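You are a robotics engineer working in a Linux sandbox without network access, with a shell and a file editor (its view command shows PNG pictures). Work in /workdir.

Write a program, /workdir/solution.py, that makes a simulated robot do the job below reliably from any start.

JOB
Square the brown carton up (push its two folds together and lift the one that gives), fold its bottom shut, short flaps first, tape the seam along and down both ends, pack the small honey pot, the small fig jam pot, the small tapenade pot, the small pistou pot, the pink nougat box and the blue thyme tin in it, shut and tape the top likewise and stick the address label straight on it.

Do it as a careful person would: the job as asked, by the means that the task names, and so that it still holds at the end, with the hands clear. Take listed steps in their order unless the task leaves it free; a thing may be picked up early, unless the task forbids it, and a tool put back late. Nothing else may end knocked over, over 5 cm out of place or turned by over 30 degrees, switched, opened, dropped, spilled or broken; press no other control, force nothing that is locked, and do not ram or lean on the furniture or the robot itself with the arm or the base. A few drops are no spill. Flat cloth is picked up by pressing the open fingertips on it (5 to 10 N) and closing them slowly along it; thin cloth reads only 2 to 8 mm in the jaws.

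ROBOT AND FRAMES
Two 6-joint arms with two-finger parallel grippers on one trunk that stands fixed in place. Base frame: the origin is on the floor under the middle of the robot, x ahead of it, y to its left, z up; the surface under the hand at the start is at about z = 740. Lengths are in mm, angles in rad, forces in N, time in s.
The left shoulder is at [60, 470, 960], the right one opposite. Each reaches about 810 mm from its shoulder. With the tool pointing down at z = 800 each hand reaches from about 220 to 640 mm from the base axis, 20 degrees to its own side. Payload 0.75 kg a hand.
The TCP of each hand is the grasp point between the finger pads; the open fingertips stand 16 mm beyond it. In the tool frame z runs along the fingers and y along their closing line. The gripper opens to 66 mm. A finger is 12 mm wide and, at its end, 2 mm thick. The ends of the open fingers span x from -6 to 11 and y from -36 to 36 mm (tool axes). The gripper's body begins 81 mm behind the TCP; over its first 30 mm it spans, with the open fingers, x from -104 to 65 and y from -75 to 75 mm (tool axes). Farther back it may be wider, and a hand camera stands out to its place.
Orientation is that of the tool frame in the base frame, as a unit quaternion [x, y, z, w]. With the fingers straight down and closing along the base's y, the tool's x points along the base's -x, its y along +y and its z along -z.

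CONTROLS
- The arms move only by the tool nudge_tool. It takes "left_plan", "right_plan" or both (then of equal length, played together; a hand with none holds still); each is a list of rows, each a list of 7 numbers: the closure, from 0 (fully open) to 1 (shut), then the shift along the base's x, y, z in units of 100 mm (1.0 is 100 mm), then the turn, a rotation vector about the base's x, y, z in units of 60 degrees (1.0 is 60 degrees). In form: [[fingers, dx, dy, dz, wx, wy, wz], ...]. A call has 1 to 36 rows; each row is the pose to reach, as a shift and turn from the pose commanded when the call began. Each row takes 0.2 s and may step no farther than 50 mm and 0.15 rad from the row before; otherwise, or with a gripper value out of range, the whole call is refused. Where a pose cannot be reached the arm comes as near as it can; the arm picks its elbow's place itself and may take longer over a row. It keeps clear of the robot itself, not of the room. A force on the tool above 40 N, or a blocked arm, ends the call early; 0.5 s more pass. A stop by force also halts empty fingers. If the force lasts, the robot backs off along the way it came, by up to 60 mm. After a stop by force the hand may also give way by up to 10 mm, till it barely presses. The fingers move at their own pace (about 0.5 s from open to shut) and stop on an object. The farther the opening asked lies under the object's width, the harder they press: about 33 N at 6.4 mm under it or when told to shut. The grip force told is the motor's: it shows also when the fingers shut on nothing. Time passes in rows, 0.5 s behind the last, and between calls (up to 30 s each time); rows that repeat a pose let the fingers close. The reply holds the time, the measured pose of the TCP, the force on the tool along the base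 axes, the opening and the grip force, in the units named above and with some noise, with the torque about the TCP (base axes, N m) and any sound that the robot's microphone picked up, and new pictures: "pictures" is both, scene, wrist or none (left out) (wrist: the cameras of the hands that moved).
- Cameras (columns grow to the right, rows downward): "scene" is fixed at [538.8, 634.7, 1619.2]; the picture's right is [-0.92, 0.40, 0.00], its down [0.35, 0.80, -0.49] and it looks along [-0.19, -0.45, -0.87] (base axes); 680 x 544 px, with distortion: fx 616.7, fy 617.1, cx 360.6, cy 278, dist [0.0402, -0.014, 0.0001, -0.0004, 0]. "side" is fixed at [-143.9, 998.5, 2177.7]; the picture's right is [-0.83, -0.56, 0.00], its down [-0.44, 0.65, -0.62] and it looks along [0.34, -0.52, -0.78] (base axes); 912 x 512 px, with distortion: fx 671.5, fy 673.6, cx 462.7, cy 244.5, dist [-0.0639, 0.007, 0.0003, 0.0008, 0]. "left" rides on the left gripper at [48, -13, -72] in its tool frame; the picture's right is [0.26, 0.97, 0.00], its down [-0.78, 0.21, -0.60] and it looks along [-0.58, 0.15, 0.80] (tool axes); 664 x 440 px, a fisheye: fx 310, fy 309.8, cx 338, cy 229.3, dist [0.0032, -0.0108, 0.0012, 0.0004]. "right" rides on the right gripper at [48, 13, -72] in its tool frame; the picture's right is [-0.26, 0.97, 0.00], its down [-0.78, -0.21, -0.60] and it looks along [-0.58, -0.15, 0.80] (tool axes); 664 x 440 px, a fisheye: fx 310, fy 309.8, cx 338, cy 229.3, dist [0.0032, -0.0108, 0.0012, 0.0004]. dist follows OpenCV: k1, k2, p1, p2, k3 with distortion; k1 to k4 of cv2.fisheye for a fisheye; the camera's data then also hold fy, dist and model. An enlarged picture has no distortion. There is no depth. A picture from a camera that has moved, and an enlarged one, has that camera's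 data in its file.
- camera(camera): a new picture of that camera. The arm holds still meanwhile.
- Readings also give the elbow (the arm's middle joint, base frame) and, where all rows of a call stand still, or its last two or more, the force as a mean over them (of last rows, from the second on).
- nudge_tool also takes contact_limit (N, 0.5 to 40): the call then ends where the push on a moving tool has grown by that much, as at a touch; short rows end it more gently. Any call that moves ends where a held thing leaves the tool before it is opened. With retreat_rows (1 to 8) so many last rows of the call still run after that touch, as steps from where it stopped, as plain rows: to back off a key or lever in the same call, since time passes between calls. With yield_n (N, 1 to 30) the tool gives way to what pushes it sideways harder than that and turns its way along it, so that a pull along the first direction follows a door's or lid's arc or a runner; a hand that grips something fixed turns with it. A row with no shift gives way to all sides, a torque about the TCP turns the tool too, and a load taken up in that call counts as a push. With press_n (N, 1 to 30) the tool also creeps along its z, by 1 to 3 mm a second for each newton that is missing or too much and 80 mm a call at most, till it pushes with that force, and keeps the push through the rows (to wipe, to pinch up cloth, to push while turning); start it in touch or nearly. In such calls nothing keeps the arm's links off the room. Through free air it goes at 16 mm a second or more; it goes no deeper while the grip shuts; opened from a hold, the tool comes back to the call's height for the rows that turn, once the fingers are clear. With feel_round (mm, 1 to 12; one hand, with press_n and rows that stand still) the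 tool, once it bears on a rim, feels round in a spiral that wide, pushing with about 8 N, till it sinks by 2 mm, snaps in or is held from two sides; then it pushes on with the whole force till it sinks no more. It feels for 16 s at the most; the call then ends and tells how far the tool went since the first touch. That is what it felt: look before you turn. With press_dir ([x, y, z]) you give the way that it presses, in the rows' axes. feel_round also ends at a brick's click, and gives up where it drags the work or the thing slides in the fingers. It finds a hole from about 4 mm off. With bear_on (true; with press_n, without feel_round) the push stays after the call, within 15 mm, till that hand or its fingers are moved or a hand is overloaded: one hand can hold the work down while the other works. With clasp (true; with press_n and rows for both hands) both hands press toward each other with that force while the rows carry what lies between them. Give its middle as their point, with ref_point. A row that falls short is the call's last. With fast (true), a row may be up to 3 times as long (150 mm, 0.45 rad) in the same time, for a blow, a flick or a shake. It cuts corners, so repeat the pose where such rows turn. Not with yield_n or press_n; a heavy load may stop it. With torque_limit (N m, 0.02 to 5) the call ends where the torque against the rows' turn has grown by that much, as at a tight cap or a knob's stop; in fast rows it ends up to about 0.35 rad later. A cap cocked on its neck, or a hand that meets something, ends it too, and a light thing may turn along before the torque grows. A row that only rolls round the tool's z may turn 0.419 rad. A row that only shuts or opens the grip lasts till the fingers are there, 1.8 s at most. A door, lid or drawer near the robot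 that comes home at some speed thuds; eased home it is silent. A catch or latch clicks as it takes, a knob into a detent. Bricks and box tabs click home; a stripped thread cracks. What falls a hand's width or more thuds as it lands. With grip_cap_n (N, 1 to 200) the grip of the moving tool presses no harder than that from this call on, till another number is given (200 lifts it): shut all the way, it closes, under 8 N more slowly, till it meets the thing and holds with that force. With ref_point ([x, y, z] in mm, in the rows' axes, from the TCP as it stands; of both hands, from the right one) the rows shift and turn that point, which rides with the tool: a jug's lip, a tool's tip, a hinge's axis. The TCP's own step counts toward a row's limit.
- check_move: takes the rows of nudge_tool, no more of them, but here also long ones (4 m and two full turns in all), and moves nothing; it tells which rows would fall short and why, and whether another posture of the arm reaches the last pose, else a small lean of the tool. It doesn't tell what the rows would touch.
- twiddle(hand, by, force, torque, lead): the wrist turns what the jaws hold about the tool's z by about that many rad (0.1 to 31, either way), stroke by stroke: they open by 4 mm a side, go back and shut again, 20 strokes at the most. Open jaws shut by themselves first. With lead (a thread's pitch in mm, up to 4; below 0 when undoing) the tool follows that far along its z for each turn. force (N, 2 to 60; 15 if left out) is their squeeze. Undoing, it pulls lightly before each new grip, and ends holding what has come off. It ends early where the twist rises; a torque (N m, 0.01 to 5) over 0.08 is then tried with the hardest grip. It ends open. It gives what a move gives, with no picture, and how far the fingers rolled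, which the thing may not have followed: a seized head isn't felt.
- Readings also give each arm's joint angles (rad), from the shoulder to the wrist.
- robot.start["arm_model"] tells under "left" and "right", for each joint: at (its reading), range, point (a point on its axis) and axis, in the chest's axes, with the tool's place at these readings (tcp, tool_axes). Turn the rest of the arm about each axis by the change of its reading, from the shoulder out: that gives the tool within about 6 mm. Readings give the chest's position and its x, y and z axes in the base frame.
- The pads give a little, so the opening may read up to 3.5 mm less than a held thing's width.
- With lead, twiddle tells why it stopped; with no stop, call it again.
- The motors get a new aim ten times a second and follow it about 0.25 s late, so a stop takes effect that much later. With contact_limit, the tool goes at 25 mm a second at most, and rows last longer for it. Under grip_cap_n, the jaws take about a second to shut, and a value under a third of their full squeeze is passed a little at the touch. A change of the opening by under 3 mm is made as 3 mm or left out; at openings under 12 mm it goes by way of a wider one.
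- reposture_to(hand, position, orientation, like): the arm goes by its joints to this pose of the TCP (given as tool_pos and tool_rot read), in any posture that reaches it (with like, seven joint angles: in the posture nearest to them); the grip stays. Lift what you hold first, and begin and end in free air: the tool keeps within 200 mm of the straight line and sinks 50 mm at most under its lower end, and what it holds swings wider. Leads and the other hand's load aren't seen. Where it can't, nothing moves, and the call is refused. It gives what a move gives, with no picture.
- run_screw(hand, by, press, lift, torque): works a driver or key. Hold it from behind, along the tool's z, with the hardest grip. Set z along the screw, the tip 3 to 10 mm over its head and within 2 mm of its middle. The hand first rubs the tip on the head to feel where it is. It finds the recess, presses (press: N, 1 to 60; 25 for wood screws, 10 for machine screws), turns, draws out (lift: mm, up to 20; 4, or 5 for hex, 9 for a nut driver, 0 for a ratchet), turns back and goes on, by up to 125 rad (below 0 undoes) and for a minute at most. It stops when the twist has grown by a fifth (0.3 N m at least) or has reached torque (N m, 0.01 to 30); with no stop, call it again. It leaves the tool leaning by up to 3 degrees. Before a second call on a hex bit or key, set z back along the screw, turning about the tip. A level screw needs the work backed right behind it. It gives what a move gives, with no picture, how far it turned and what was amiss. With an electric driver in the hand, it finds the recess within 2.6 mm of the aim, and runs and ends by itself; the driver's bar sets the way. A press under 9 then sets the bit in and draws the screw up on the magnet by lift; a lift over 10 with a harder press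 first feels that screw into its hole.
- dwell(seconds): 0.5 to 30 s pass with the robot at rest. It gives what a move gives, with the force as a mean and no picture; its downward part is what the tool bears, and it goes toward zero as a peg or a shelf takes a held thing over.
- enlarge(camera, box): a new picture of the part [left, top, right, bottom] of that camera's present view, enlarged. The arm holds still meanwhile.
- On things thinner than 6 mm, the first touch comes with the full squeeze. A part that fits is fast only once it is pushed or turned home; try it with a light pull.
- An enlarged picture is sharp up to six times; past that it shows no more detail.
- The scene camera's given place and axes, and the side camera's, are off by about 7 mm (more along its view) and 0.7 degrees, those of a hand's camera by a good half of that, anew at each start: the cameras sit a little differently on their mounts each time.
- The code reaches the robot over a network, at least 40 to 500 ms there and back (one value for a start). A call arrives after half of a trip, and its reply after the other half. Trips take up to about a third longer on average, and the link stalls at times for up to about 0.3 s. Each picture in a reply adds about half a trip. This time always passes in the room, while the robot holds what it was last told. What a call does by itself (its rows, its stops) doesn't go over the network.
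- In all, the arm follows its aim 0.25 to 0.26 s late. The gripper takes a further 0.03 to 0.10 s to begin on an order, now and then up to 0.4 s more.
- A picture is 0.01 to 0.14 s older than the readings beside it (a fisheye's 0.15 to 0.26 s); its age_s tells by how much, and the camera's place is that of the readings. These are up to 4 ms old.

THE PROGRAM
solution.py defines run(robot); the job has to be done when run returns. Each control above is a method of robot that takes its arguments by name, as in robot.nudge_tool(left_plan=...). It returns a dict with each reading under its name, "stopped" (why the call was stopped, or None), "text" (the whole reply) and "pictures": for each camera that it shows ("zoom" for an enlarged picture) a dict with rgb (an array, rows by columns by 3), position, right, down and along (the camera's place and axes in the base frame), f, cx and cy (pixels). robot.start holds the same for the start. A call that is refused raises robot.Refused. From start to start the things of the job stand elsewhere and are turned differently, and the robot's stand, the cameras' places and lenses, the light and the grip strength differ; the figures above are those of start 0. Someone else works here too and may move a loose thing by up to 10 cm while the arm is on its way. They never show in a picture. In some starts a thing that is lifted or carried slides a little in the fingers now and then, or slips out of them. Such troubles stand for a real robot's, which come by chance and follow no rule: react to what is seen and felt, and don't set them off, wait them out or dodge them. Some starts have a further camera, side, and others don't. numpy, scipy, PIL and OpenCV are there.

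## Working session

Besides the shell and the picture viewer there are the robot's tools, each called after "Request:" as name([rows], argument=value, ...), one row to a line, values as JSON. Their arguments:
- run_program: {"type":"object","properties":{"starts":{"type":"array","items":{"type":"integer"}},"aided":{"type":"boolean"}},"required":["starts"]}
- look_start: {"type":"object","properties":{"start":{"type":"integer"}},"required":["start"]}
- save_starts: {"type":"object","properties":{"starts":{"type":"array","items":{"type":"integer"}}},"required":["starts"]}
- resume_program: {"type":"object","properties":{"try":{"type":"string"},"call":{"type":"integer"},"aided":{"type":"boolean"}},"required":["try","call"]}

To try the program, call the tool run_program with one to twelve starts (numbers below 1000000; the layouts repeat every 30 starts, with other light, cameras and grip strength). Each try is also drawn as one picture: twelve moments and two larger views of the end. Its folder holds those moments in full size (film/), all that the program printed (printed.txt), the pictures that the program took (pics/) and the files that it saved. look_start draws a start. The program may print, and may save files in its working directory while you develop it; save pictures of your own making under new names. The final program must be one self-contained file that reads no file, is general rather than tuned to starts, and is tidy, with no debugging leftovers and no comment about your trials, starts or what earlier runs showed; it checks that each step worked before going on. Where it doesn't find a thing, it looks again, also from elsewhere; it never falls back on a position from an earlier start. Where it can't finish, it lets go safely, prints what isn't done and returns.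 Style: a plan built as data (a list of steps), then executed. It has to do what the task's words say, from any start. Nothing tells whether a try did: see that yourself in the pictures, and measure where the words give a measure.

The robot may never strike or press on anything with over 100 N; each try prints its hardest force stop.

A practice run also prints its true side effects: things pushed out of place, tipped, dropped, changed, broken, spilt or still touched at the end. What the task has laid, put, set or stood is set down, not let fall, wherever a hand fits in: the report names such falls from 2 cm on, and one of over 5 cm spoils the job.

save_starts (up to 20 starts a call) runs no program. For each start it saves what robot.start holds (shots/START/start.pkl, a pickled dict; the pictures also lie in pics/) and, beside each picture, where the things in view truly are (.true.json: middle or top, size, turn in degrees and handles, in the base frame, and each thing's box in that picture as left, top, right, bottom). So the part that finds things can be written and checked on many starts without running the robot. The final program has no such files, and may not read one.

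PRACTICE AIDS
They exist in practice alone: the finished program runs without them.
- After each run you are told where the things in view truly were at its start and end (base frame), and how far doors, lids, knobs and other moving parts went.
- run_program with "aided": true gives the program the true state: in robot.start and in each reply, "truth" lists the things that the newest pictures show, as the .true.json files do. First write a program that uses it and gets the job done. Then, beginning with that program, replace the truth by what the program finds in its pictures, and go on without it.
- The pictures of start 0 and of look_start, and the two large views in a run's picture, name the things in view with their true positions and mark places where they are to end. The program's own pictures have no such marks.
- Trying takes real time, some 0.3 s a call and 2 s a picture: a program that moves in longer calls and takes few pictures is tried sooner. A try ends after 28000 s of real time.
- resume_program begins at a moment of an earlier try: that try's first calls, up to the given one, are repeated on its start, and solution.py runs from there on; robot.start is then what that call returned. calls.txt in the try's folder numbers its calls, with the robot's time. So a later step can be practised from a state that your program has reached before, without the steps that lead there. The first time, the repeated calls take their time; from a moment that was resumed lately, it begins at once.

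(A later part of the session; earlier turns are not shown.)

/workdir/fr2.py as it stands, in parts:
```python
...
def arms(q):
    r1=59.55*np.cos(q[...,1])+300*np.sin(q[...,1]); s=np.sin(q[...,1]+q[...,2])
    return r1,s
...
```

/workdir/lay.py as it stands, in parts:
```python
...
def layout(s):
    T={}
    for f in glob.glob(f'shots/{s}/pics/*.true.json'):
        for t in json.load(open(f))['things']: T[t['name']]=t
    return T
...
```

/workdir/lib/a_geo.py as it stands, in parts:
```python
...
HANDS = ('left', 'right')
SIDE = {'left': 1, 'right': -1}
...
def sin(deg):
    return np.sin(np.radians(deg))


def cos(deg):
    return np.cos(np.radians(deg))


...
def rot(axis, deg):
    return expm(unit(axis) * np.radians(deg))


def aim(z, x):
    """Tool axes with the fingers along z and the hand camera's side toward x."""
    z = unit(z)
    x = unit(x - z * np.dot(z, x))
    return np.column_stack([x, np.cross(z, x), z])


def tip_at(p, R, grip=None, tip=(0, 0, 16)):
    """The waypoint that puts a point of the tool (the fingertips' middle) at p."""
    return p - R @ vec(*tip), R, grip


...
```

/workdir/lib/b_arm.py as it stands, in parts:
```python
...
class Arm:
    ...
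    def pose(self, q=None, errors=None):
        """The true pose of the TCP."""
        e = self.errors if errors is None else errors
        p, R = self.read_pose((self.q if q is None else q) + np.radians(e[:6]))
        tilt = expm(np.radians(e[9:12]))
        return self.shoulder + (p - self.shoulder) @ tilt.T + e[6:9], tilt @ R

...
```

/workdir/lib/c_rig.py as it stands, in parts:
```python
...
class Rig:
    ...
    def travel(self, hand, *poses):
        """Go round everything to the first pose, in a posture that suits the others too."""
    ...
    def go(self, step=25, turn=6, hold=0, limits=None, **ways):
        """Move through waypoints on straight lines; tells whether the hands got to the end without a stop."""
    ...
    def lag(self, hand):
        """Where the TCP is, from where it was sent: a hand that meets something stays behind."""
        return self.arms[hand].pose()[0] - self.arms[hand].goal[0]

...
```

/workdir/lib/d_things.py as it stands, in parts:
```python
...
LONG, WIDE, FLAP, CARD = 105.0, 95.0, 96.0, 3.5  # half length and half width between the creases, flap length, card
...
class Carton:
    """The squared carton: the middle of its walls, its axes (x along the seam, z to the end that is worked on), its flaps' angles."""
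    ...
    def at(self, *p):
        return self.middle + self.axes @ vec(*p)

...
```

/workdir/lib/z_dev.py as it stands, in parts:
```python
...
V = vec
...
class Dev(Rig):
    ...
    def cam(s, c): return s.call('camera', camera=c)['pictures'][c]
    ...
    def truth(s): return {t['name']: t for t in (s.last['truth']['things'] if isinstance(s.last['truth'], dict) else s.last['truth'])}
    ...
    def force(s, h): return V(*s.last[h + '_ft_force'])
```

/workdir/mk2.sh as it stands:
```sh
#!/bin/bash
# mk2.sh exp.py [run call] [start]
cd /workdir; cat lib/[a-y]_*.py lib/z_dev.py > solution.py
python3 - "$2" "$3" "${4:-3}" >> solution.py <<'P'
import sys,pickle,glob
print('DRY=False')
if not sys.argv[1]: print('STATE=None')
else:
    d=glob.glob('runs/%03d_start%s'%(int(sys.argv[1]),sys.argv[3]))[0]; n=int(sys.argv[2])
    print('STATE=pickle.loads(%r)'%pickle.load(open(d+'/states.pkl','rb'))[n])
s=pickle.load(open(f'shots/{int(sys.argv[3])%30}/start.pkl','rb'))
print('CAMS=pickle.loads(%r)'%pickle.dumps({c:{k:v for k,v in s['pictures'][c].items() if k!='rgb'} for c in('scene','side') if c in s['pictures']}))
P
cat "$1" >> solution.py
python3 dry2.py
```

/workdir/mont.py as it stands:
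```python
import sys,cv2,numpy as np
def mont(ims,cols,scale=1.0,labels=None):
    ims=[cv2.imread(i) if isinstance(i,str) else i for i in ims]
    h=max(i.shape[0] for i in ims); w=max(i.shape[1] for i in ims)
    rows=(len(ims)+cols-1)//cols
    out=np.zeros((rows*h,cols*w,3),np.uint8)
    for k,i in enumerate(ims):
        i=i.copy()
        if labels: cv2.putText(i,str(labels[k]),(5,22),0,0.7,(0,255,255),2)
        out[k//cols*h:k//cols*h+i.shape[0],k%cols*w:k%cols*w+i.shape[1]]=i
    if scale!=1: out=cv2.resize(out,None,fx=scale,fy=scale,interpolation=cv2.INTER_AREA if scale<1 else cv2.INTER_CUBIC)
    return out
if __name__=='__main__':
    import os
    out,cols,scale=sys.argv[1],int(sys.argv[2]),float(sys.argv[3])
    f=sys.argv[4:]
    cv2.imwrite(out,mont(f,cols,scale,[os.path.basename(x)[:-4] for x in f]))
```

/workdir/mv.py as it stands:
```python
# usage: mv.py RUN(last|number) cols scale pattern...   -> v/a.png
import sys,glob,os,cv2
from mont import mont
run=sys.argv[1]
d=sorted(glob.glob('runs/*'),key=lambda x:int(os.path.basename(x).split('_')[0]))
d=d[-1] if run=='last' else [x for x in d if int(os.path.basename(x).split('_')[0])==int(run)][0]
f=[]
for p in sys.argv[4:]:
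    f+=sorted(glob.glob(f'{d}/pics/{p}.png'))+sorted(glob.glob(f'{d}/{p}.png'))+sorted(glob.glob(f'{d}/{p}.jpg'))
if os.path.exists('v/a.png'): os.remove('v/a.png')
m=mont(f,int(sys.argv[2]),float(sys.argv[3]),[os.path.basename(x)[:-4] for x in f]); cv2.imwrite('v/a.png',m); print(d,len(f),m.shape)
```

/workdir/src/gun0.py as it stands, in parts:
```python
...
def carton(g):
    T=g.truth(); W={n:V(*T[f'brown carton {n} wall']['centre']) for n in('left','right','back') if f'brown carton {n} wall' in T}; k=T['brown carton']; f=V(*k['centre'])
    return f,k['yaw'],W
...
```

```bash
cd /workdir
cat > exp/e27.py <<'E'
def run(robot):
    g=Dev(robot)
    def P(t=''): g.P(t+f" F {g.force('left')} {g.force('right')}")
    k=Carton(V(401.5,-45,881),rot(Z,-1),(90,90,90,90)); p0=k.at(0,0,-24); half=WIDE+2
    def H(p,th=0,out=0,f=0):
        R=rot(Y,th)@aim(-cos(33*cos(th))*Y-sin(33*cos(th))*Z,Z); Rr=aim(cos(33)*Y-sin(33)*Z,-Z)
        return dict(left=(*tip_at(p+(half+out+2)*Y,R,0,(3.5,0,16)),V(0,-f,0,0,0,0)),right=(*tip_at(p-(half+out+2)*Y,Rr,1,(3.5,0,16)),V(0,f,0,0,0,0)))
    P()
    for f in (8,14,20):
        g.go(**H(p0,0,0,f),hold=2); P(f'f{f}')
        g.go(**H(p0+25*Z,0,0,f),step=6,hold=2); P('up')
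        g.go(**H(p0,0,0,f),step=6,hold=2); P('down')
    g.cam('left'); g.cam('right')
    g.go(**H(p0,0,3,0)); P('off')
    g.go(**H(p0,0,0,0),hold=4,limits=dict(clasp=True,press_n=6,ref_point=(p0-g.arms['right'].pose()[0]).tolist())); P('clasp'); print(g.last['text'])
E
./mk2.sh exp/e27.py 51 168
```

```text
dry ok, 21 s
near 169 left {'carton0': -2}
near 169 right {'carton0': -2}
near 170 left {'carton0': -2}
near 170 right {'carton0': -2}
near 171 left {'carton0': -2}
near 171 right {'carton0': -2}
near 172 left {'carton0': -2}
near 172 right {'carton0': -2}
near 173 left {'carton0': -2}
near 173 right {'carton0': -2}
near 174 left {'carton0': -2}
near 174 right {'carton0': -2}
near 175 left {'carton0': -2}
near 175 right {'carton0': -2}
near 176 left {'carton0': -2}
near 176 right {'carton0': -2}
near 177 left {'carton0': -2}
near 177 right {'carton0': -2}
near 180 left {'carton0': -2}
near 180 right {'carton0': -2}
near 181 left {'carton0': -2}
near 181 right {'carton0': -2}
```

Request:
resume_program(try="runs/051_start3", call=168, aided=true)

```text
start 3: the program ran to its end; ended at 395 s after 13 calls; force stops 0; side effects: pc carton is still touched; pc carton back is still touched; picture: runs/052_start3/film.png
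truly, at the start (base frame, mm): brown carton middle [440.0, 125.0, 742.0], turned -90.0 degrees; small honey pot middle [395.0, 328.0, 769.0], turned -179.0 degrees; brown carton inside top [400.0, 125.0, 838.0], turned -90.0 degrees; small fig jam pot middle [307.0, 326.0, 769.0], turned -179.0 degrees; small tapenade pot middle [393.0, 410.0, 769.0], turned -179.0 degrees; small pistou pot middle [305.0, 408.0, 769.0], turned -179.0 degrees; pink nougat box middle [392.0, 492.0, 762.0], turned -179.0 degrees; blue thyme tin middle [304.0, 490.0, 765.0], turned -179.0 degrees; address label middle [492.0, -265.0, 815.0], turned -90.0 degrees; brown carton back bottom flap middle [346.0, -65.0, 752.0], turned to 0.0 degrees (shut 90.0, open 0.0); brown carton back wall middle [440.0, -65.0, 752.0], turned to 178.0 degrees (shut 90.0, open 0.0); brown carton left bottom flap middle [350.0, 135.0, 749.0], turned to 0.0 degrees (shut 90.0, open 0.0); brown carton front bottom flap middle [346.0, 125.0, 742.0], turned to 0.0 degrees (shut 90.0, open 0.0); brown carton left wall middle [440.0, 135.0, 749.0], turned to 2.0 degrees (shut 90.0, open 0.0); preserves board middle [349.0, 409.0, 744.0], turned -179.0 degrees; brown carton back top flap middle [534.0, -65.0, 752.0], turned to 0.0 degrees (shut 90.0, open 0.0)
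truly, at the end (base frame, mm): brown carton middle [405.0, 52.0, 881.0], turned -179.0 degrees; small honey pot middle [395.0, 328.0, 769.0], turned -179.0 degrees; brown carton inside top [407.0, -45.0, 921.0], turned -179.0 degrees; small fig jam pot middle [307.0, 326.0, 769.0], turned -179.0 degrees; small tapenade pot middle [393.0, 410.0, 769.0], turned -179.0 degrees; small pistou pot middle [305.0, 408.0, 769.0], turned -179.0 degrees; pink nougat box middle [392.0, 492.0, 762.0], turned -179.0 degrees; blue thyme tin middle [304.0, 490.0, 765.0], turned -179.0 degrees; address label middle [492.0, -265.0, 815.0], turned -90.0 degrees; brown carton back wall middle [403.0, -142.0, 881.0], turned to 91.7 degrees (shut 90.0, open 0.0); brown carton front top flap middle [405.0, 51.0, 788.0], turned to 0.9 degrees (shut 90.0, open 0.0); brown carton back top flap middle [403.0, -142.0, 788.0], turned to 0.2 degrees (shut 90.0, open 0.0); brown carton back bottom flap middle [402.0, -94.0, 927.0], turned to 90.1 degrees (shut 90.0, open 0.0); brown carton front bottom flap middle [406.0, 4.0, 927.0], turned to 90.2 degrees (shut 90.0, open 0.0); brown carton left bottom flap middle [462.0, -43.0, 923.0], turned to 89.9 degrees (shut 90.0, open 0.0); brown carton right bottom flap middle [345.0, -47.0, 923.0], turned to 89.9 degrees (shut 90.0, open 0.0)
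truly, parts that move: brown carton back bottom flap turns from 90 (shut) to 0 (open) degrees: 0 at the start, 0 to 90.2 on the way, 90.1 at the end; brown carton back wall turns from 90 (shut) to 0 (open) degrees: 178 at the start, 91.7 to 178 on the way, 91.7 at the end; brown carton left bottom flap turns from 90 (shut) to 0 (open) degrees: 0 at the start, 0 to 90 on the way, 89.9 at the end; brown carton front bottom flap turns from 90 (shut) to 0 (open) degrees: 0 at the start, 0 to 90.2 on the way, 90.2 at the end; brown carton left wall turns from 90 (shut) to 0 (open) degrees: 2 at the start, 2 to 88.3 on the way, 88.3 at the end; brown carton back top flap turns from 90 (shut) to 0 (open) degrees: 0 at the start, 0 to 0.3 on the way, 0.2 at the end; brown carton right bottom flap turns from 90 (shut) to 0 (open) degrees: 90 at the start, 89.9 to 90 on the way, 89.9 at the end; brown carton right wall turns from 90 (shut) to 0 (open) degrees: 88.3 at the start, 88.3 to 88.3 on the way, 88.3 at the end
 [408.0, 51.0, 881.0] 179.0 90 Bb=90 Bf=90 Bl=90 Br=90 Tf=1 Wb=92 Wr=88
#169 f8 F [-7.3 12.8  3.6] [ -4.4 -10.9   1.3] [ 0  3 -2] [ 0 -2  0] [407.0, 52.0, 881.0] 180.0 90 Bb=90 Bf=90 Bl=90 Br=90 Tf=1 Wb=92 Wr=88
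#170 up F [-1.2  8.  -5.6] [-1.8 -8.4 -5. ] [1 3 0] [ 0 -2  0] [408.0, 52.0, 881.0] 180.0 90 Bb=90 Bf=90 Bl=90 Br=90 Tf=1 Wb=92 Wr=88
#171 down F [1.8 7.  3.4] [ 1.8 -7.   3.8] [1 3 1] [ 0 -2  1] [408.0, 52.0, 881.0] 180.0 90 Bb=90 Bf=90 Bl=90 Br=90 Tf=1 Wb=92 Wr=88
#172 f14 F [-1.4 13.5  3.3] [  0.1 -12.1   0.6] [ 1  2 -1] [-1 -2 -1] [408.0, 52.0, 881.0] 180.0 90 Bb=90 Bf=90 Bl=90 Br=90 Tf=1 Wb=92 Wr=88
#173 up F [ 0.1 11.9 -6.1] [ -1.2 -12.9  -6.4] [2 3 2] [ 0 -2  1] [408.0, 52.0, 881.0] 180.0 90 Bb=90 Bf=90 Bl=90 Br=90 Tf=1 Wb=92 Wr=88
#174 down F [ 1.8 12.1  3.4] [  2.  -11.6   3.9] [1 3 2] [ 0 -2  2] [408.0, 52.0, 881.0] 180.0 90 Bb=90 Bf=90 Bl=90 Br=90 Tf=1 Wb=92 Wr=88
#175 f20 F [-0.5 15.2  2.8] [  1.3 -14.9   1.8] [1 2 1] [-1 -2  1] [408.0, 52.0, 881.0] 179.0 90 Bb=90 Bf=90 Bl=90 Br=90 Tf=1 Wb=92 Wr=88
#176 up F [-2.6 17.4 -5.9] [ -1.6 -16.9  -6.6] [1 2 2] [ 0 -2  1] [408.0, 52.0, 881.0] 180.0 90 Bb=90 Bf=90 Bl=90 Br=90 Tf=1 Wb=92 Wr=88
#177 down F [ 2.4 15.3  3.5] [  0.9 -15.7   3.3] [1 2 5] [ 0 -2  4] [409.0, 52.0, 881.0] 179.0 90 Bb=90 Bf=90 Bl=90 Br=90 Tf=1 Wb=92 Wr=88
#180 off F [ 8.  -5.  -4.7] [ 6.3  2.2 -4.5] [1 0 2] [-1 -1  0] [408.0, 52.0, 881.0] 179.0 90 Bb=90 Bf=90 Bl=90 Br=90 Tf=1 Wb=92
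#181 clasp F [-8.1 12.3  2.2] [ -7.9 -10.5   3.1] [ 7  2 -3] [ 7 -2 -3] [405.0, 52.0, 881.0] -179.0 90 Bb=90 Bf=90 Bl=90 Br=90 Wb=92
clock: 395.0
left_tool_pos: [418.4, 73.2, 859.7]
left_tool_rot: [-0.589, 0.657, -0.362, -0.299]
left_ft_force: [-8.1, 12.3, 2.2]
left_mean force: [-7.6, 10.82, 1.89]
left_ft_torque: [-0.14, 0.06, -0.19]
left_finger_gap: 66.0
left_grasp_force: 0.1
left_joint angles: [0.581, 0.555, 0.0, 1.801, -1.648, -0.742, -2.278]
left_elbow: [233.9, 355.0, 1184.0]
right_tool_pos: [400.4, -158.0, 871.8]
right_tool_rot: [-0.601, 0.633, 0.348, 0.341]
right_ft_force: [-7.9, -10.5, 3.1]
right_mean force: [-6.27, -9.25, 1.86]
right_ft_torque: [0.06, -0.02, 0.1]
right_finger_gap: 0.0
right_grasp_force: 25.8
right_joint angles: [0.398, 0.422, 0.0, 2.037, -1.655, -0.899, 0.866]
right_elbow: [223.0, -401.1, 1209.1]
left joints allow a turn about the tool's z of: [0.698, -5.236]
right joints allow a turn about the tool's z of: [2.094, -3.84]
chest position: [-0.1, -0.1, 960.0]
chest axes: [[1.0, 0.0, 0.0], [0.0, 1.0, 0.0], [0.0, 0.0, 1.0]]
```

```bash
cd /workdir; cat > exp/e28.py <<'E'
def run(robot):
    g=Dev(robot)
    def P(t=''):
        T=g.truth(); print(g.n,t,g.force('left'),g.force('right'),g.lag('left').round(),g.lag('right').round(),T.get('brown carton',{}).get('centre'),T.get('brown carton back wall',{}).get('centre'))
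    k=Carton(V(401.5,-45,881),rot(Z,-1),(90,90,90,90)); p0=k.at(0,0,25); half=WIDE+2
    def H(p,a,b,out=0,f=0,gl=0,gr=1):
        R=aim(-cos(a)*Y-sin(a)*Z,Z); Rr=aim(cos(b)*Y-sin(b)*Z,-Z)
        return dict(left=(*tip_at(p+(half+out+2)*Y,R,gl,(3.5,0,16)),V(0,-f,0,0,0,0)),right=(*tip_at(p-(half+out+2)*Y,Rr,gr,(3.5,0,16)),V(0,f,0,0,0,0)))
    for a,b,gl,gr in ((33,33,0,0),(33,33,1,1),(20,20,0,1),(20,10,0,1),(20,0,0,1),(50,50,0,1)):
        o=dict(gl=gl,gr=gr); print(a,b,gl,gr)
        g.go(**H(p0,a,b,10,0,**o),step=15); g.go(**H(p0,a,b,0,0,**o)); g.go(**H(p0,a,b,0,12,**o),hold=2); P('on')
        g.go(**H(p0+15*Z,a,b,0,12,**o),step=4,hold=2); P('up')
        g.go(**H(p0,a,b,0,12,**o),step=6); g.go(**H(p0,a,b,10,0,**o))
E
./mk2.sh exp/e28.py 51 168 | grep -v carton0
```

```text
dry ok, 53 s
```

Request:
resume_program(try="runs/051_start3", call=168, aided=true)

```text
start 3: the program ran to its end; ended at 432 s after 36 calls; force stops 0; side effects: none; picture: runs/053_start3/film.png
truly, at the start (base frame, mm): brown carton middle [440.0, 125.0, 742.0], turned -90.0 degrees; small honey pot middle [395.0, 328.0, 769.0], turned -179.0 degrees; brown carton inside top [400.0, 125.0, 838.0], turned -90.0 degrees; small fig jam pot middle [307.0, 326.0, 769.0], turned -179.0 degrees; small tapenade pot middle [393.0, 410.0, 769.0], turned -179.0 degrees; small pistou pot middle [305.0, 408.0, 769.0], turned -179.0 degrees; pink nougat box middle [392.0, 492.0, 762.0], turned -179.0 degrees; blue thyme tin middle [304.0, 490.0, 765.0], turned -179.0 degrees; address label middle [492.0, -265.0, 815.0], turned -90.0 degrees; brown carton back bottom flap middle [346.0, -65.0, 752.0], turned to 0.0 degrees (shut 90.0, open 0.0); brown carton back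 wall middle [440.0, -65.0, 752.0], turned to 178.0 degrees (shut 90.0, open 0.0); brown carton left bottom flap middle [350.0, 135.0, 749.0], turned to 0.0 degrees (shut 90.0, open 0.0); brown carton front bottom flap middle [346.0, 125.0, 742.0], turned to 0.0 degrees (shut 90.0, open 0.0); brown carton left wall middle [440.0, 135.0, 749.0], turned to 2.0 degrees (shut 90.0, open 0.0); preserves board middle [349.0, 409.0, 744.0], turned -179.0 degrees; brown carton back top flap middle [534.0, -65.0, 752.0], turned to 0.0 degrees (shut 90.0, open 0.0)
truly, at the end (base frame, mm): brown carton middle [411.0, 52.0, 881.0], turned 180.0 degrees; small honey pot middle [395.0, 328.0, 769.0], turned -179.0 degrees; brown carton inside top [411.0, -45.0, 921.0], turned 180.0 degrees; small fig jam pot middle [307.0, 326.0, 769.0], turned -179.0 degrees; small tapenade pot middle [393.0, 410.0, 769.0], turned -179.0 degrees; small pistou pot middle [305.0, 408.0, 769.0], turned -179.0 degrees; pink nougat box middle [392.0, 492.0, 762.0], turned -179.0 degrees; blue thyme tin middle [304.0, 490.0, 765.0], turned -179.0 degrees; address label middle [492.0, -265.0, 815.0], turned -90.0 degrees; brown carton back wall middle [405.0, -142.0, 881.0], turned to 91.7 degrees (shut 90.0, open 0.0); brown carton back bottom flap middle [405.0, -93.0, 927.0], turned to 90.1 degrees (shut 90.0, open 0.0); brown carton front bottom flap middle [411.0, 4.0, 927.0], turned to 90.1 degrees (shut 90.0, open 0.0); brown carton right bottom flap middle [349.0, -46.0, 923.0], turned to 89.8 degrees (shut 90.0, open 0.0); brown carton front top flap middle [411.0, 52.0, 788.0], turned to 0.6 degrees (shut 90.0, open 0.0); brown carton back top flap middle [405.0, -141.0, 788.0], turned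 to 0.4 degrees (shut 90.0, open 0.0); brown carton left bottom flap middle [466.0, -43.0, 923.0], turned to 89.8 degrees (shut 90.0, open 0.0)
truly, parts that move: brown carton back bottom flap turns from 90 (shut) to 0 (open) degrees: 0 at the start, 0 to 90.2 on the way, 90.1 at the end; brown carton back wall turns from 90 (shut) to 0 (open) degrees: 178 at the start, 91.7 to 178 on the way, 91.7 at the end; brown carton left bottom flap turns from 90 (shut) to 0 (open) degrees: 0 at the start, 0 to 90 on the way, 89.8 at the end; brown carton front bottom flap turns from 90 (shut) to 0 (open) degrees: 0 at the start, 0 to 90.2 on the way, 90.1 at the end; brown carton left wall turns from 90 (shut) to 0 (open) degrees: 2 at the start, 2 to 2 on the way, 2 at the end; brown carton back top flap turns from 90 (shut) to 0 (open) degrees: 0 at the start, 0 to 0.6 on the way, 0.4 at the end; brown carton front top flap turns from 90 (shut) to 0 (open) degrees: 1.4 at the start, 0.5 to 1.4 on the way, 0.6 at the end; brown carton right bottom flap turns from 90 (shut) to 0 (open) degrees: 90 at the start, 89.8 to 90 on the way, 89.8 at the end
33 33 0 0
171 on [-8.5 16.   1. ] [ -2.5 -11.3  -0.2] [ 1.  3. -0.] [ 1. -1. -1.] [408.0, 53.0, 881.0] [400.0, -141.0, 881.0]
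172 up [-0.3 11.4 -5.6] [ -1.1 -11.7  -6.2] [ 2.  2. -1.] [-0. -2. -1.] [407.0, 52.0, 881.0] [401.0, -141.0, 881.0]
33 33 1 1
177 on [-7.4 15.4  0.8] [ -6.1 -12.8   0.5] [0. 2. 0.] [ 1. -2. -1.] [407.0, 52.0, 881.0] [401.0, -141.0, 881.0]
178 up [-1.6 11.5 -5.9] [ -2.8 -10.7  -4.6] [-0.  2. -0.] [ 1. -2.  1.] [407.0, 52.0, 881.0] [401.0, -142.0, 881.0]
20 20 0 1
183 on [-7.  15.6  3. ] [ -5.1 -12.4   0.9] [0. 1. 0.] [ 0. -1. -1.] [410.0, 52.0, 881.0] [404.0, -142.0, 881.0]
184 up [-0.7  7.9 -1.7] [ 0.  -8.3 -2.3] [-0. -1.  7.] [0. 1. 6.] [410.0, 52.0, 881.0] [404.0, -142.0, 881.0]
20 10 0 1
189 on [-8.5 14.   1.8] [ -5.5 -12.7   3.5] [1. 1. 1.] [ 1. -0.  1.] [410.0, 52.0, 881.0] [405.0, -142.0, 881.0]
190 up [ 0.6  9.6 -6. ] [ 5.4 -6.9 -6.4] [0. 1. 2.] [ 1. -1.  1.] [411.0, 49.0, 886.0] [404.0, -144.0, 897.0]
20 0 0 1
195 on [-7.8 13.8  1.3] [ -6.6 -11.4   3.3] [-1. -0.  1.] [-0.  0.  1.] [409.0, 51.0, 881.0] [403.0, -143.0, 881.0]
196 up [ 0.1  9.2 -4. ] [ 5.5 -7.2 -7.8] [-0. -0.  2.] [-0. -0. -2.] [411.0, 50.0, 892.0] [403.0, -143.0, 894.0]
50 50 0 1
201 on [-8.2 17.   0.2] [ -5.7 -15.4   0.9] [ 4.  4. -1.] [ 2. -3. -1.] [409.0, 53.0, 881.0] [405.0, -141.0, 881.0]
202 up [-1.1 12.1 -6.5] [ -0.7 -10.5  -5.8] [ 4.  4. -0.] [ 3. -3. -1.] [410.0, 52.0, 881.0] [405.0, -141.0, 881.0]
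```

```bash
cd /workdir
ls runs/052_start3/pics runs/052_start3/film; python3 mv.py 52 2 1 '*left*' '*right*'
```

```text
runs/052_start3/film:
00_333s.png
01_333s.png
02_355s.png
03_355s.png
04_355s.png
05_375s.png
06_375s.png
07_395s.png
08_395s.png
09_395s.png
10_395s.png
11_395s.png

runs/052_start3/pics:
234_left.json
234_left.png
235_right.json
235_right.png
runs/052_start3 2 (440, 1328, 3)
```

View /workdir/v/a.png

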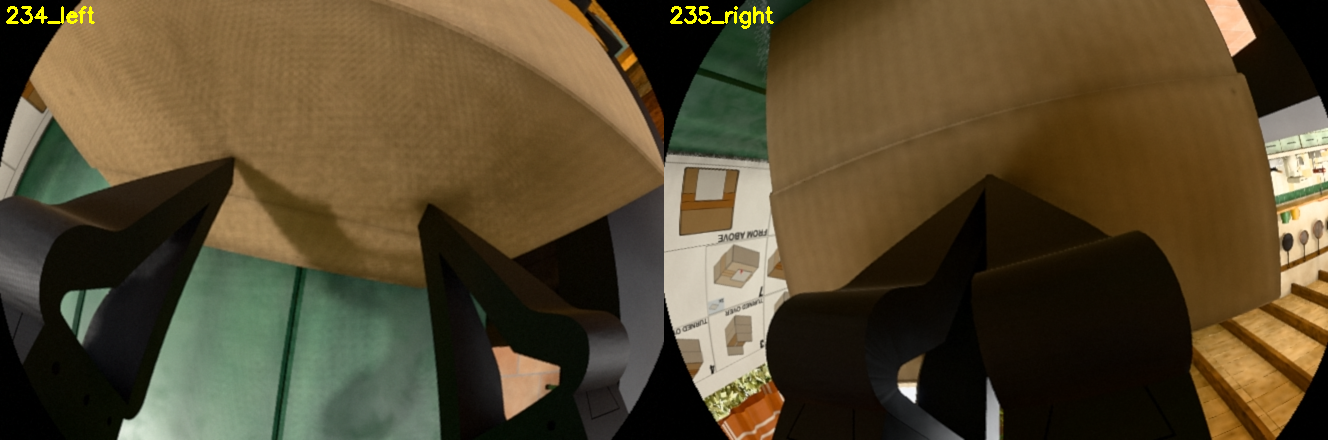

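```bash
cd /workdir; cat > exp/e28.py <<'E'
def run(robot):
    g=Dev(robot)
    def P(t=''):
        T=g.truth(); print(g.n,t,g.force('left'),g.force('right'),g.lag('left').round(),g.lag('right').round(),T.get('brown carton',{}).get('centre'),T.get('brown carton back wall',{}).get('centre'))
    k=Carton(V(402,-45,881),rot(Z,-1),(90,90,90,90)); p0=k.at(0,0,5); half=WIDE+2
    def H(p,a,x,grip,out=0,f=0):
        w={}
        for h in HANDS:
            s=SIDE[h]; R=aim(-s*cos(a)*Y-sin(a)*Z,x); up=np.sign(R[2,1])*(33*(1-grip)+1)*abs(x[0])
            w[h]=(*tip_at(p+s*(half+out+1)*Y,R,grip,(3.5,up,16)),V(0,-s*f,0,0,0,0))
        return w
    last=None
    for a,x,grip in ((10,Z,0),(15,Z,0),(33,X,1),(33,X,0),(50,X,1),(10,-Z,0),(15,-Z,0)):
        print(a,x,grip)
        if last is not x:
            for h in HANDS: g.travel(h,H(p0,a,x,grip,35)[h],H(p0,a,x,grip)[h])
        last=x
        g.go(**H(p0,a,x,grip,12),step=15); g.go(**H(p0,a,x,grip)); g.go(**H(p0,a,x,grip,0,12),hold=1); P('on')
        g.go(**H(p0+20*Z,a,x,grip,0,12),step=6,hold=2); P('up')
        g.go(**H(p0,a,x,grip,0,12),step=6); g.go(**H(p0,a,x,grip,20))
E
./mk2.sh exp/e28.py 51 168 | grep -v carton0
```

```text
dry ok, 105 s
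travel left 1 legs 0.0s [[26, 35, 111, -73, -66, -156], [30, 37, 107, -70, -63, -154]]
travel right 3 legs 0.8s [[13, 31, 122, 98, 73, 28], [18, 32, 120, 103, 70, 29]]
near 173 right {'gun0': 1}
near 178 right {'gun0': 2}
travel left 2 legs 0.1s [[30, 25, 108, -98, -46, -39], [34, 27, 104, -98, -43, -35]]
travel right 2 legs 0.1s [[18, 18, 121, 79, 52, 142], [23, 19, 118, 82, 49, 144]]
LIMIT 201 right [[29.0, 16.0, 111.0, 54.0, 42.0, 174.0], [29.0, 16.0, 111.0, 54.0, 42.0, 174.0]]
LIMIT 202 right [[29.0, 16.0, 111.0, 54.0, 42.0, 174.0], [29.0, 16.0, 111.0, 54.0, 42.0, 174.0]]
LIMIT 203 right [[29.0, 15.0, 111.0, 53.0, 43.0, 175.0], [29.0, 14.0, 110.0, 51.0, 44.0, 177.0]]
LIMIT 204 right [[29.0, 14.0, 110.0, 52.0, 44.0, 177.0], [29.0, 16.0, 111.0, 54.0, 42.0, 174.0]]
travel left 2 legs 0.1s [[26, 34, 111, -74, -66, 25], [30, 36, 107, -71, -63, 27]]
travel right 3 legs 0.1s [[13, 29, 122, -82, -77, 29], [18, 30, 120, -77, -74, 30]]
travel left 1 legs 0.0s [[27, 32, 111, -78, -61, 30], [31, 33, 107, -75, -58, 32]]
travel right 1 legs 0.0s [[14, 26, 122, -85, -72, 33], [19, 27, 120, -81, -69, 34]]
```

```bash
cd /workdir; sed -i 's/(50,X,1),//; s/p0=k.at(0,0,5)/p0=k.at(0,0,10)/; s/,grip,35)\[h\]/,grip,25)[h]/; s/,grip,20))/,grip,14))/' exp/e28.py; ./mk2.sh exp/e28.py 51 168 | grep -v "carton0\|travel"
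```

```text
dry ok, 96 s
```

Request:
resume_program(try="runs/051_start3", call=168, aided=true)

```text
start 3: the program ran to its end; ended at 458 s after 50 calls; force stops 0; side effects: none; picture: runs/054_start3/film.png
truly, at the start (base frame, mm): brown carton middle [440.0, 125.0, 742.0], turned -90.0 degrees; small honey pot middle [395.0, 328.0, 769.0], turned -179.0 degrees; brown carton inside top [400.0, 125.0, 838.0], turned -90.0 degrees; small fig jam pot middle [307.0, 326.0, 769.0], turned -179.0 degrees; small tapenade pot middle [393.0, 410.0, 769.0], turned -179.0 degrees; small pistou pot middle [305.0, 408.0, 769.0], turned -179.0 degrees; pink nougat box middle [392.0, 492.0, 762.0], turned -179.0 degrees; blue thyme tin middle [304.0, 490.0, 765.0], turned -179.0 degrees; address label middle [492.0, -265.0, 815.0], turned -90.0 degrees; brown carton back bottom flap middle [346.0, -65.0, 752.0], turned to 0.0 degrees (shut 90.0, open 0.0); brown carton back wall middle [440.0, -65.0, 752.0], turned to 178.0 degrees (shut 90.0, open 0.0); brown carton left bottom flap middle [350.0, 135.0, 749.0], turned to 0.0 degrees (shut 90.0, open 0.0); brown carton front bottom flap middle [346.0, 125.0, 742.0], turned to 0.0 degrees (shut 90.0, open 0.0); brown carton left wall middle [440.0, 135.0, 749.0], turned to 2.0 degrees (shut 90.0, open 0.0); preserves board middle [349.0, 409.0, 744.0], turned -179.0 degrees; brown carton back top flap middle [534.0, -65.0, 752.0], turned to 0.0 degrees (shut 90.0, open 0.0)
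truly, at the end (base frame, mm): brown carton middle [402.0, 52.0, 881.0], turned 180.0 degrees; small honey pot middle [395.0, 328.0, 769.0], turned -179.0 degrees; brown carton inside top [401.0, -44.0, 921.0], turned 180.0 degrees; small fig jam pot middle [307.0, 326.0, 769.0], turned -179.0 degrees; small tapenade pot middle [393.0, 410.0, 769.0], turned -179.0 degrees; small pistou pot middle [305.0, 408.0, 769.0], turned -179.0 degrees; pink nougat box middle [392.0, 492.0, 762.0], turned -179.0 degrees; blue thyme tin middle [304.0, 490.0, 765.0], turned -179.0 degrees; address label middle [492.0, -265.0, 815.0], turned -90.0 degrees; brown carton back wall middle [396.0, -141.0, 881.0], turned to 91.7 degrees (shut 90.0, open 0.0); brown carton front bottom flap middle [402.0, 4.0, 927.0], turned to 90.1 degrees (shut 90.0, open 0.0); brown carton back bottom flap middle [396.0, -93.0, 927.0], turned to 90.1 degrees (shut 90.0, open 0.0); brown carton back top flap middle [396.0, -141.0, 788.0], turned to 0.7 degrees (shut 90.0, open 0.0); brown carton front top flap middle [402.0, 52.0, 788.0], turned to 0.9 degrees (shut 90.0, open 0.0); brown carton left bottom flap middle [457.0, -43.0, 923.0], turned to 89.8 degrees (shut 90.0, open 0.0); brown carton right bottom flap middle [340.0, -46.0, 923.0], turned to 89.8 degrees (shut 90.0, open 0.0)
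truly, parts that move: brown carton back bottom flap turns from 90 (shut) to 0 (open) degrees: 0 at the start, 0 to 90.2 on the way, 90.1 at the end; brown carton back wall turns from 90 (shut) to 0 (open) degrees: 178 at the start, 91.7 to 178 on the way, 91.7 at the end; brown carton left bottom flap turns from 90 (shut) to 0 (open) degrees: 0 at the start, 0 to 90 on the way, 89.8 at the end; brown carton front bottom flap turns from 90 (shut) to 0 (open) degrees: 0 at the start, 0 to 90.2 on the way, 90.1 at the end; brown carton left wall turns from 90 (shut) to 0 (open) degrees: 2 at the start, 2 to 88.3 on the way, 88.3 at the end; brown carton back top flap turns from 90 (shut) to 0 (open) degrees: 0 at the start, 0 to 0.7 on the way, 0.7 at the end; brown carton front top flap turns from 90 (shut) to 0 (open) degrees: 1.4 at the start, 0.9 to 1.4 on the way, 0.9 at the end; brown carton right bottom flap turns from 90 (shut) to 0 (open) degrees: 90 at the start, 89.8 to 90 on the way, 89.8 at the end
10 [0. 0. 1.] 0
175 on [-9.  14.9  2.6] [ -4.1 -10.6   2.2] [-1.  1.  0.] [ 1. -1.  1.] [409.0, 52.0, 882.0] [401.0, -142.0, 882.0]
176 up [ 5.3  6.  -7.9] [ 8.3 -7.4 -6.8] [-0.  1. -1.] [ 1. -2.  1.] [409.0, 51.0, 900.0] [402.0, -142.0, 901.0]
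15 [0. 0. 1.] 0
181 on [-5.2 15.   1.7] [ -6.2 -13.9   4.2] [0. 1. 2.] [ 0. -2.  0.] [407.0, 51.0, 881.0] [400.0, -142.0, 881.0]
182 up [ 6.8  4.4 -6.5] [ 6.4 -7.4 -6.6] [0. 1. 1.] [ 0. -2.  1.] [407.0, 52.0, 901.0] [400.0, -142.0, 902.0]
33 [1. 0. 0.] 1
191 on [-7.8 15.   1.6] [ -3.6 -12.7   2.4] [-1. -0. -0.] [-2. -1.  0.] [404.0, 51.0, 881.0] [398.0, -142.0, 881.0]
192 up [-2.1 11.5 -4.6] [ -0.7 -10.2  -5.2] [-1. -1.  0.] [-2. -1.  1.] [404.0, 51.0, 881.0] [398.0, -142.0, 881.0]
33 [1. 0. 0.] 0
197 on [-8.4 15.3  1.2] [ -6.5 -12.4   2.5] [-0.  0.  0.] [-1. -0.  2.] [405.0, 52.0, 881.0] [398.0, -142.0, 881.0]
198 up [-1.8  9.9 -6.5] [ 1.  -9.5 -5.5] [ 0. -0.  2.] [-1. -0.  2.] [405.0, 52.0, 881.0] [397.0, -142.0, 881.0]
10 [-0. -0. -1.] 0
207 on [-4.4 12.6  1.6] [ -7.1 -12.9   3.3] [ 0.  1. -0.] [-0. -1.  0.] [406.0, 52.0, 882.0] [399.0, -142.0, 881.0]
208 up [ 4.8  5.7 -7.1] [ 5.4 -8.1 -5.8] [ 0.  1. -1.] [-0. -1.  0.] [406.0, 52.0, 901.0] [399.0, -142.0, 901.0]
15 [-0. -0. -1.] 0
215 on [-6.3 13.7  2.3] [ -3.7 -13.2   2. ] [ 2.  1. -0.] [-0. -2. -0.] [404.0, 52.0, 881.0] [398.0, -142.0, 882.0]
216 up [ 0.2  9.2 -6.1] [  1.8 -10.4  -6.6] [1. 2. 1.] [-0. -2.  1.] [404.0, 52.0, 902.0] [398.0, -142.0, 903.0]
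```

```bash
cd /workdir
cat lay.py; cat dry2.py; python3 - <<'E'
from lay import layout
import numpy as np
L=layout(3)
for k,v in L.items(): print(k,v)
E
```

```text
from dev import *
def layout(s):
    T={}
    for f in glob.glob(f'shots/{s}/pics/*.true.json'):
        for t in json.load(open(f))['things']: T[t['name']]=t
    return T
if __name__=='__main__':
    ims=[]
    for s in range(30):
        T=layout(s); im=np.full((150,300,3),255,np.uint8); k=.23
        px=lambda p:(int(150-p[1]*k),int(190-p[0]*k))
        for n,t in T.items():
            if 'size' not in t or 'centre' not in t: continue
            c=V(*t['centre']); sx,sy=t['size'][:2]
            if n=='brown carton': c=c+rot(Z,t['yaw'])@V(95,0,0); sx,sy=400,283
            col=(0,100,200) if 'carton' in n else (0,0,255) if 'gun' in n else (0,0,0)
            if 'pot' in n: cv2.circle(im,px(c),int(25*k),col,1); continue
            for a,b in rect(c,sx,sy,t['yaw'],0): cv2.line(im,px(a),px(b),col,1)
        cv2.line(im,px((245,-700)),px((245,700)),(200,200,200),1)
        ims.append(im)
    show(ims,5,1,[str(i) for i in range(30)]); print(sorted({n for s in range(30) for n in layout(s)}))
# dry run of solution.py on a kinematic mock
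import os,sys,pickle,io,contextlib
src=open('solution.py').read(); os.makedirs('/tmp/dry',exist_ok=True); s0=pickle.load(open('shots/3/start.pkl','rb')); os.chdir('/tmp/dry')
exec(compile(src,'/workdir/solution.py','exec')); DRY=True
class Mock:
    Refused=ValueError
    def __init__(m):
        m.start=dict(s0); S=STATE or {}; m.start['truth']=S.get('seen') or []; m.t=0; m.a={h:Arm(h) for h in HANDS}
        if 'arms' in S: m.c={h:S['arms'][h]['command'] for h in HANDS}; near={h:S['arms'][h]['q'] for h in HANDS}
        elif S: m.c=dict(S['cmd']); near=S.get('joints',{h:V(0,0,0,0,1,0) for h in HANDS})
        else: m.c={h:(V(*s0[h+'_tool_pos']),Rotation.from_quat(s0[h+'_tool_rot']).as_matrix()) for h in HANDS}; near={h:V(0,0,0,0,1,0) for h in HANDS}
        m.q={h:m.a[h].read_joints(*m.c[h],near[h]) for h in HANDS}; m.g={h:66 for h in HANDS}; m.start.update(m.r())
    def r(m,**k):
        o={'stopped':None,'text':'','clock':m.t,'truth':m.start['truth'],'pictures':{**s0['pictures'],'zoom':s0['pictures']['scene']}}
        for h in HANDS:
            q=2*m.q[h]-m.a[h].lead(m.q[h]); p,R=m.a[h].read_pose(q)
            o.update({h+'_tool_pos':p,h+'_tool_rot':Rotation.from_matrix(R).as_quat(),h+'_joint angles':np.insert(q,2,0),h+'_ft_force':[0,0,0],h+'_ft_torque':[0,0,0],h+'_finger_gap':m.g[h],h+'_grasp_force':0})
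        return o
    def nudge_tool(m,**k):
        for h in HANDS:
            if h+'_plan' in k:
                p,R=m.c[h]
                for w in k[h+'_plan']:
                    c=(p+100*V(*w[1:4]),expm(np.radians(60)*V(*w[4:]))@R)
                    if norm(c[0]-m.c[h][0])>50 or norm(logm(c[1]@m.c[h][1].T))>.15: print('DRY REFUSED row too long',h,c[0])
                    m.c[h]=c; m.q[h]=m.a[h].read_joints(*m.c[h],m.q[h]); m.g[h]=66*(1-w[0])
        m.t+=.7+.2*len(k.get('left_plan') or k['right_plan']); return m.r()
    def reposture_to(m,hand,position,orientation,like):
        m.c[hand]=(V(*position),Rotation.from_quat(orientation).as_matrix()); m.q[hand]=m.a[hand].read_joints(*m.c[hand],np.delete(like,2)); m.t+=3; return m.r()
    def __getattr__(m,n): return lambda **k:m.r()
b=io.StringIO()
try:
    with contextlib.redirect_stdout(b): M=Mock(); run(M)
    print('dry ok, %.0f s'%M.t)
except Exception:
    import traceback; print(traceback.format_exc()[-900:])
print('\n'.join(l[l.find('DRY')+4:][:170] for l in b.getvalue().split('\n') if 'DRY' in l)[:4500])
brown carton {'name': 'brown carton', 'centre': [440.0, 125.0, 742.0], 'size': [210.0, 91.0, 4.0], 'yaw': -90.0, 'tilt': 0, 'foot_top_z': [740.0, 743.0], 'box': [23, 0, 173, 161]}
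small honey pot {'name': 'small honey pot', 'centre': [395.0, 328.0, 769.0], 'size': [49.0, 49.0, 42.0], 'yaw': -179.0, 'tilt': 0, 'foot_top_z': [748.0, 790.0], 'box': [180, 65, 240, 122]}
brown carton inside {'name': 'brown carton inside', 'top': [400.0, 125.0, 838.0], 'size': [198.0, 178.0], 'yaw': -90.0}
small fig jam pot {'name': 'small fig jam pot', 'centre': [307.0, 326.0, 769.0], 'size': [49.0, 49.0, 42.0], 'yaw': -179.0, 'tilt': 0, 'foot_top_z': [748.0, 790.0], 'box': [197, -14, 266, 44]}
small tapenade pot {'name': 'small tapenade pot', 'centre': [393.0, 410.0, 769.0], 'size': [49.0, 49.0, 42.0], 'yaw': -179.0, 'tilt': 0, 'foot_top_z': [748.0, 790.0], 'box': [254, 88, 307, 144]}
small pistou pot {'name': 'small pistou pot', 'centre': [305.0, 408.0, 769.0], 'size': [49.0, 49.0, 42.0], 'yaw': -179.0, 'tilt': 0, 'foot_top_z': [748.0, 790.0], 'box': [280, 12, 337, 64]}
pink nougat box {'name': 'pink nougat box', 'centre': [392.0, 492.0, 762.0], 'size': [40.0, 70.0, 28.0], 'yaw': -179.0, 'tilt': 0, 'foot_top_z': [748.0, 776.0], 'box': [318, 109, 391, 168]}
blue thyme tin {'name': 'blue thyme tin', 'centre': [304.0, 490.0, 765.0], 'size': [45.0, 62.0, 34.0], 'yaw': -179.0, 'tilt': 0, 'foot_top_z': [748.0, 782.0], 'box': [350, 35, 430, 102]}
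address label {'name': 'address label', 'centre': [492.0, -265.0, 815.0], 'size': [92.0, 110.0, 0.0], 'yaw': -90.0, 'tilt': 0, 'foot_top_z': [814.0, 816.0]}
brown carton back bottom flap {'name': 'brown carton back bottom flap', 'centre': [346.0, -65.0, 752.0], 'handles': [[306.0, -99.0, 752.0]], 'moves': 'turns', 'axis': [0.0, -1.0, 0.0], 'pivot': [394.0, -65.0, 752.0], 'now': 0.0, 'shut_open': [90.0, 0.0], 'box': [15, -35, 89, 72]}
brown carton back wall {'name': 'brown carton back wall', 'centre': [440.0, -65.0, 752.0], 'moves': 'turns', 'axis': [-1.0, 0.0, 0.0], 'pivot': [440.0, -170.0, 750.0], 'now': 178.0, 'shut_open': [90.0, 0.0], 'box': [-1, 17, 77, 132]}
brown carton left bottom flap {'name': 'brown carton left bottom flap', 'centre': [350.0, 135.0, 749.0], 'handles': [[310.0, 104.0, 750.0]], 'moves': 'turns', 'axis': [0.0, -1.0, 0.03], 'pivot': [398.0, 135.0, 749.0], 'now': 0.0, 'shut_open': [90.0, 0.0], 'box': [13, -69, 196, 120]}
brown carton front bottom flap {'name': 'brown carton front bottom flap', 'centre': [346.0, 125.0, 742.0], 'handles': [[306.0, 159.0, 742.0]], 'moves': 'turns', 'axis': [0.0, 1.0, 0.0], 'pivot': [394.0, 125.0, 742.0], 'now': 0.0, 'shut_open': [90.0, 0.0], 'box': [9, -76, 200, 120]}
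brown carton left wall {'name': 'brown carton left wall', 'centre': [440.0, 135.0, 749.0], 'moves': 'turns', 'axis': [-1.0, 0.0, 0.0], 'pivot': [440.0, 40.0, 751.0], 'now': 2.0, 'shut_open': [90.0, 0.0], 'box': [24, 6, 169, 160]}
preserves board {'name': 'preserves board', 'centre': [349.0, 409.0, 744.0], 'size': [180.0, 250.0, 8.0], 'yaw': -179.0, 'tilt': 0, 'foot_top_z': [740.0, 748.0], 'box': [174, -36, 450, 183]}
brown carton back top flap {'name': 'brown carton back top flap', 'centre': [534.0, -65.0, 752.0], 'handles': [[574.0, -65.0, 752.0]], 'moves': 'turns', 'axis': [0.0, 1.0, 0.0], 'pivot': [486.0, -65.0, 752.0], 'now': 0.0, 'shut_open': [90.0, 0.0], 'box': [-8, 67, 69, 178]}
```

```bash
cd /workdir; python3 - <<'E'
from lay import layout
import numpy as np
for s in range(30):
    L=layout(s); f=lambda n:(tuple(int(x) for x in L[n]['centre'][:2])+(int(L[n]['yaw']),)) if n in L else None
    G=[L[n]['centre'] for n in L if n.startswith(('small','pink','blue'))]
    print(s,f('brown carton'),'board',f('preserves board'),'miny',int(min(g[1] for g in G)),len(G),'label',f('address label'),'gun',f('red tape gun'),[n for n in L if 'feeder' in n or 'printer' in n][:1])
E
```

```text
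0 (409, 116, -98) board None miny 307 6 label (486, -254, -89) gun None []
1 (405, 110, -94) board None miny 321 6 label (487, -258, -93) gun None []
2 (457, 126, -86) board (540, 403, 156) miny 310 6 label (564, -255, -95) gun None []
3 (440, 125, -90) board (349, 409, -179) miny 326 6 label (492, -265, -90) gun None []
4 (483, 119, -99) board (414, 399, 137) miny 309 6 label (521, -252, -97) gun None []
5 (437, 124, -67) board (450, 424, -106) miny 359 6 label (542, -265, -90) gun None []
6 (490, 125, -90) board None miny 342 6 label (542, -265, -90) gun None []
7 (390, 75, -90) board None miny 314 6 label (442, -315, -90) gun None []
8 (490, 125, -90) board None miny 388 6 label (542, -265, -90) gun None []
9 (367, 104, -80) board None miny 293 6 label (470, -263, -91) gun None []
10 (381, 119, -99) board (373, 396, 115) miny 321 6 label (440, -253, -88) gun None []
11 (445, 127, -85) board None miny 363 6 label (552, -251, -88) gun None []
12 (407, 124, -80) board (397, 427, 68) miny 356 6 label (446, -258, -87) gun None []
13 (440, 125, -90) board None miny 312 6 label (492, -265, -90) gun None []
14 (440, 125, -90) board (471, 353, 91) miny 308 6 label (492, -265, -90) gun None []
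15 (433, 112, -98) board (461, 408, 100) miny 350 6 label (492, -265, -90) gun None []
16 (357, 73, -86) board (398, 380, -14) miny 290 6 label (431, -306, -84) gun None []
17 (451, 89, -99) board None miny 287 6 label (573, -302, -86) gun None []
18 (434, 68, -80) board None miny 293 6 label (457, -307, -86) gun None []
19 (421, 94, -81) board None miny 315 6 label (498, -314, -90) gun None []
20 (397, 91, -82) board (463, 330, -95) miny 279 6 label (519, -304, -85) gun None []
21 (431, 132, -97) board None miny 324 6 label (482, -257, -91) gun None []
22 (451, 119, -99) board None miny 327 6 label (518, -257, -91) gun None []
23 (440, 125, -90) board (397, 370, -177) miny 286 6 label (492, -265, -90) gun None []
24 (403, 68, -86) board None miny 296 6 label (451, -292, -103) gun None []
25 (408, 107, -75) board None miny 314 6 label (509, -304, -92) gun None []
26 (391, 127, -91) board (490, 404, -41) miny 313 6 label (487, -255, -88) gun None []
27 (398, 152, -67) board None miny 389 6 label (492, -265, -90) gun None []
28 (350, 33, -63) board None miny 289 6 label (467, -308, -83) gun None []
29 (394, 66, -84) board None miny 298 6 label (517, -300, -92) gun None []
```

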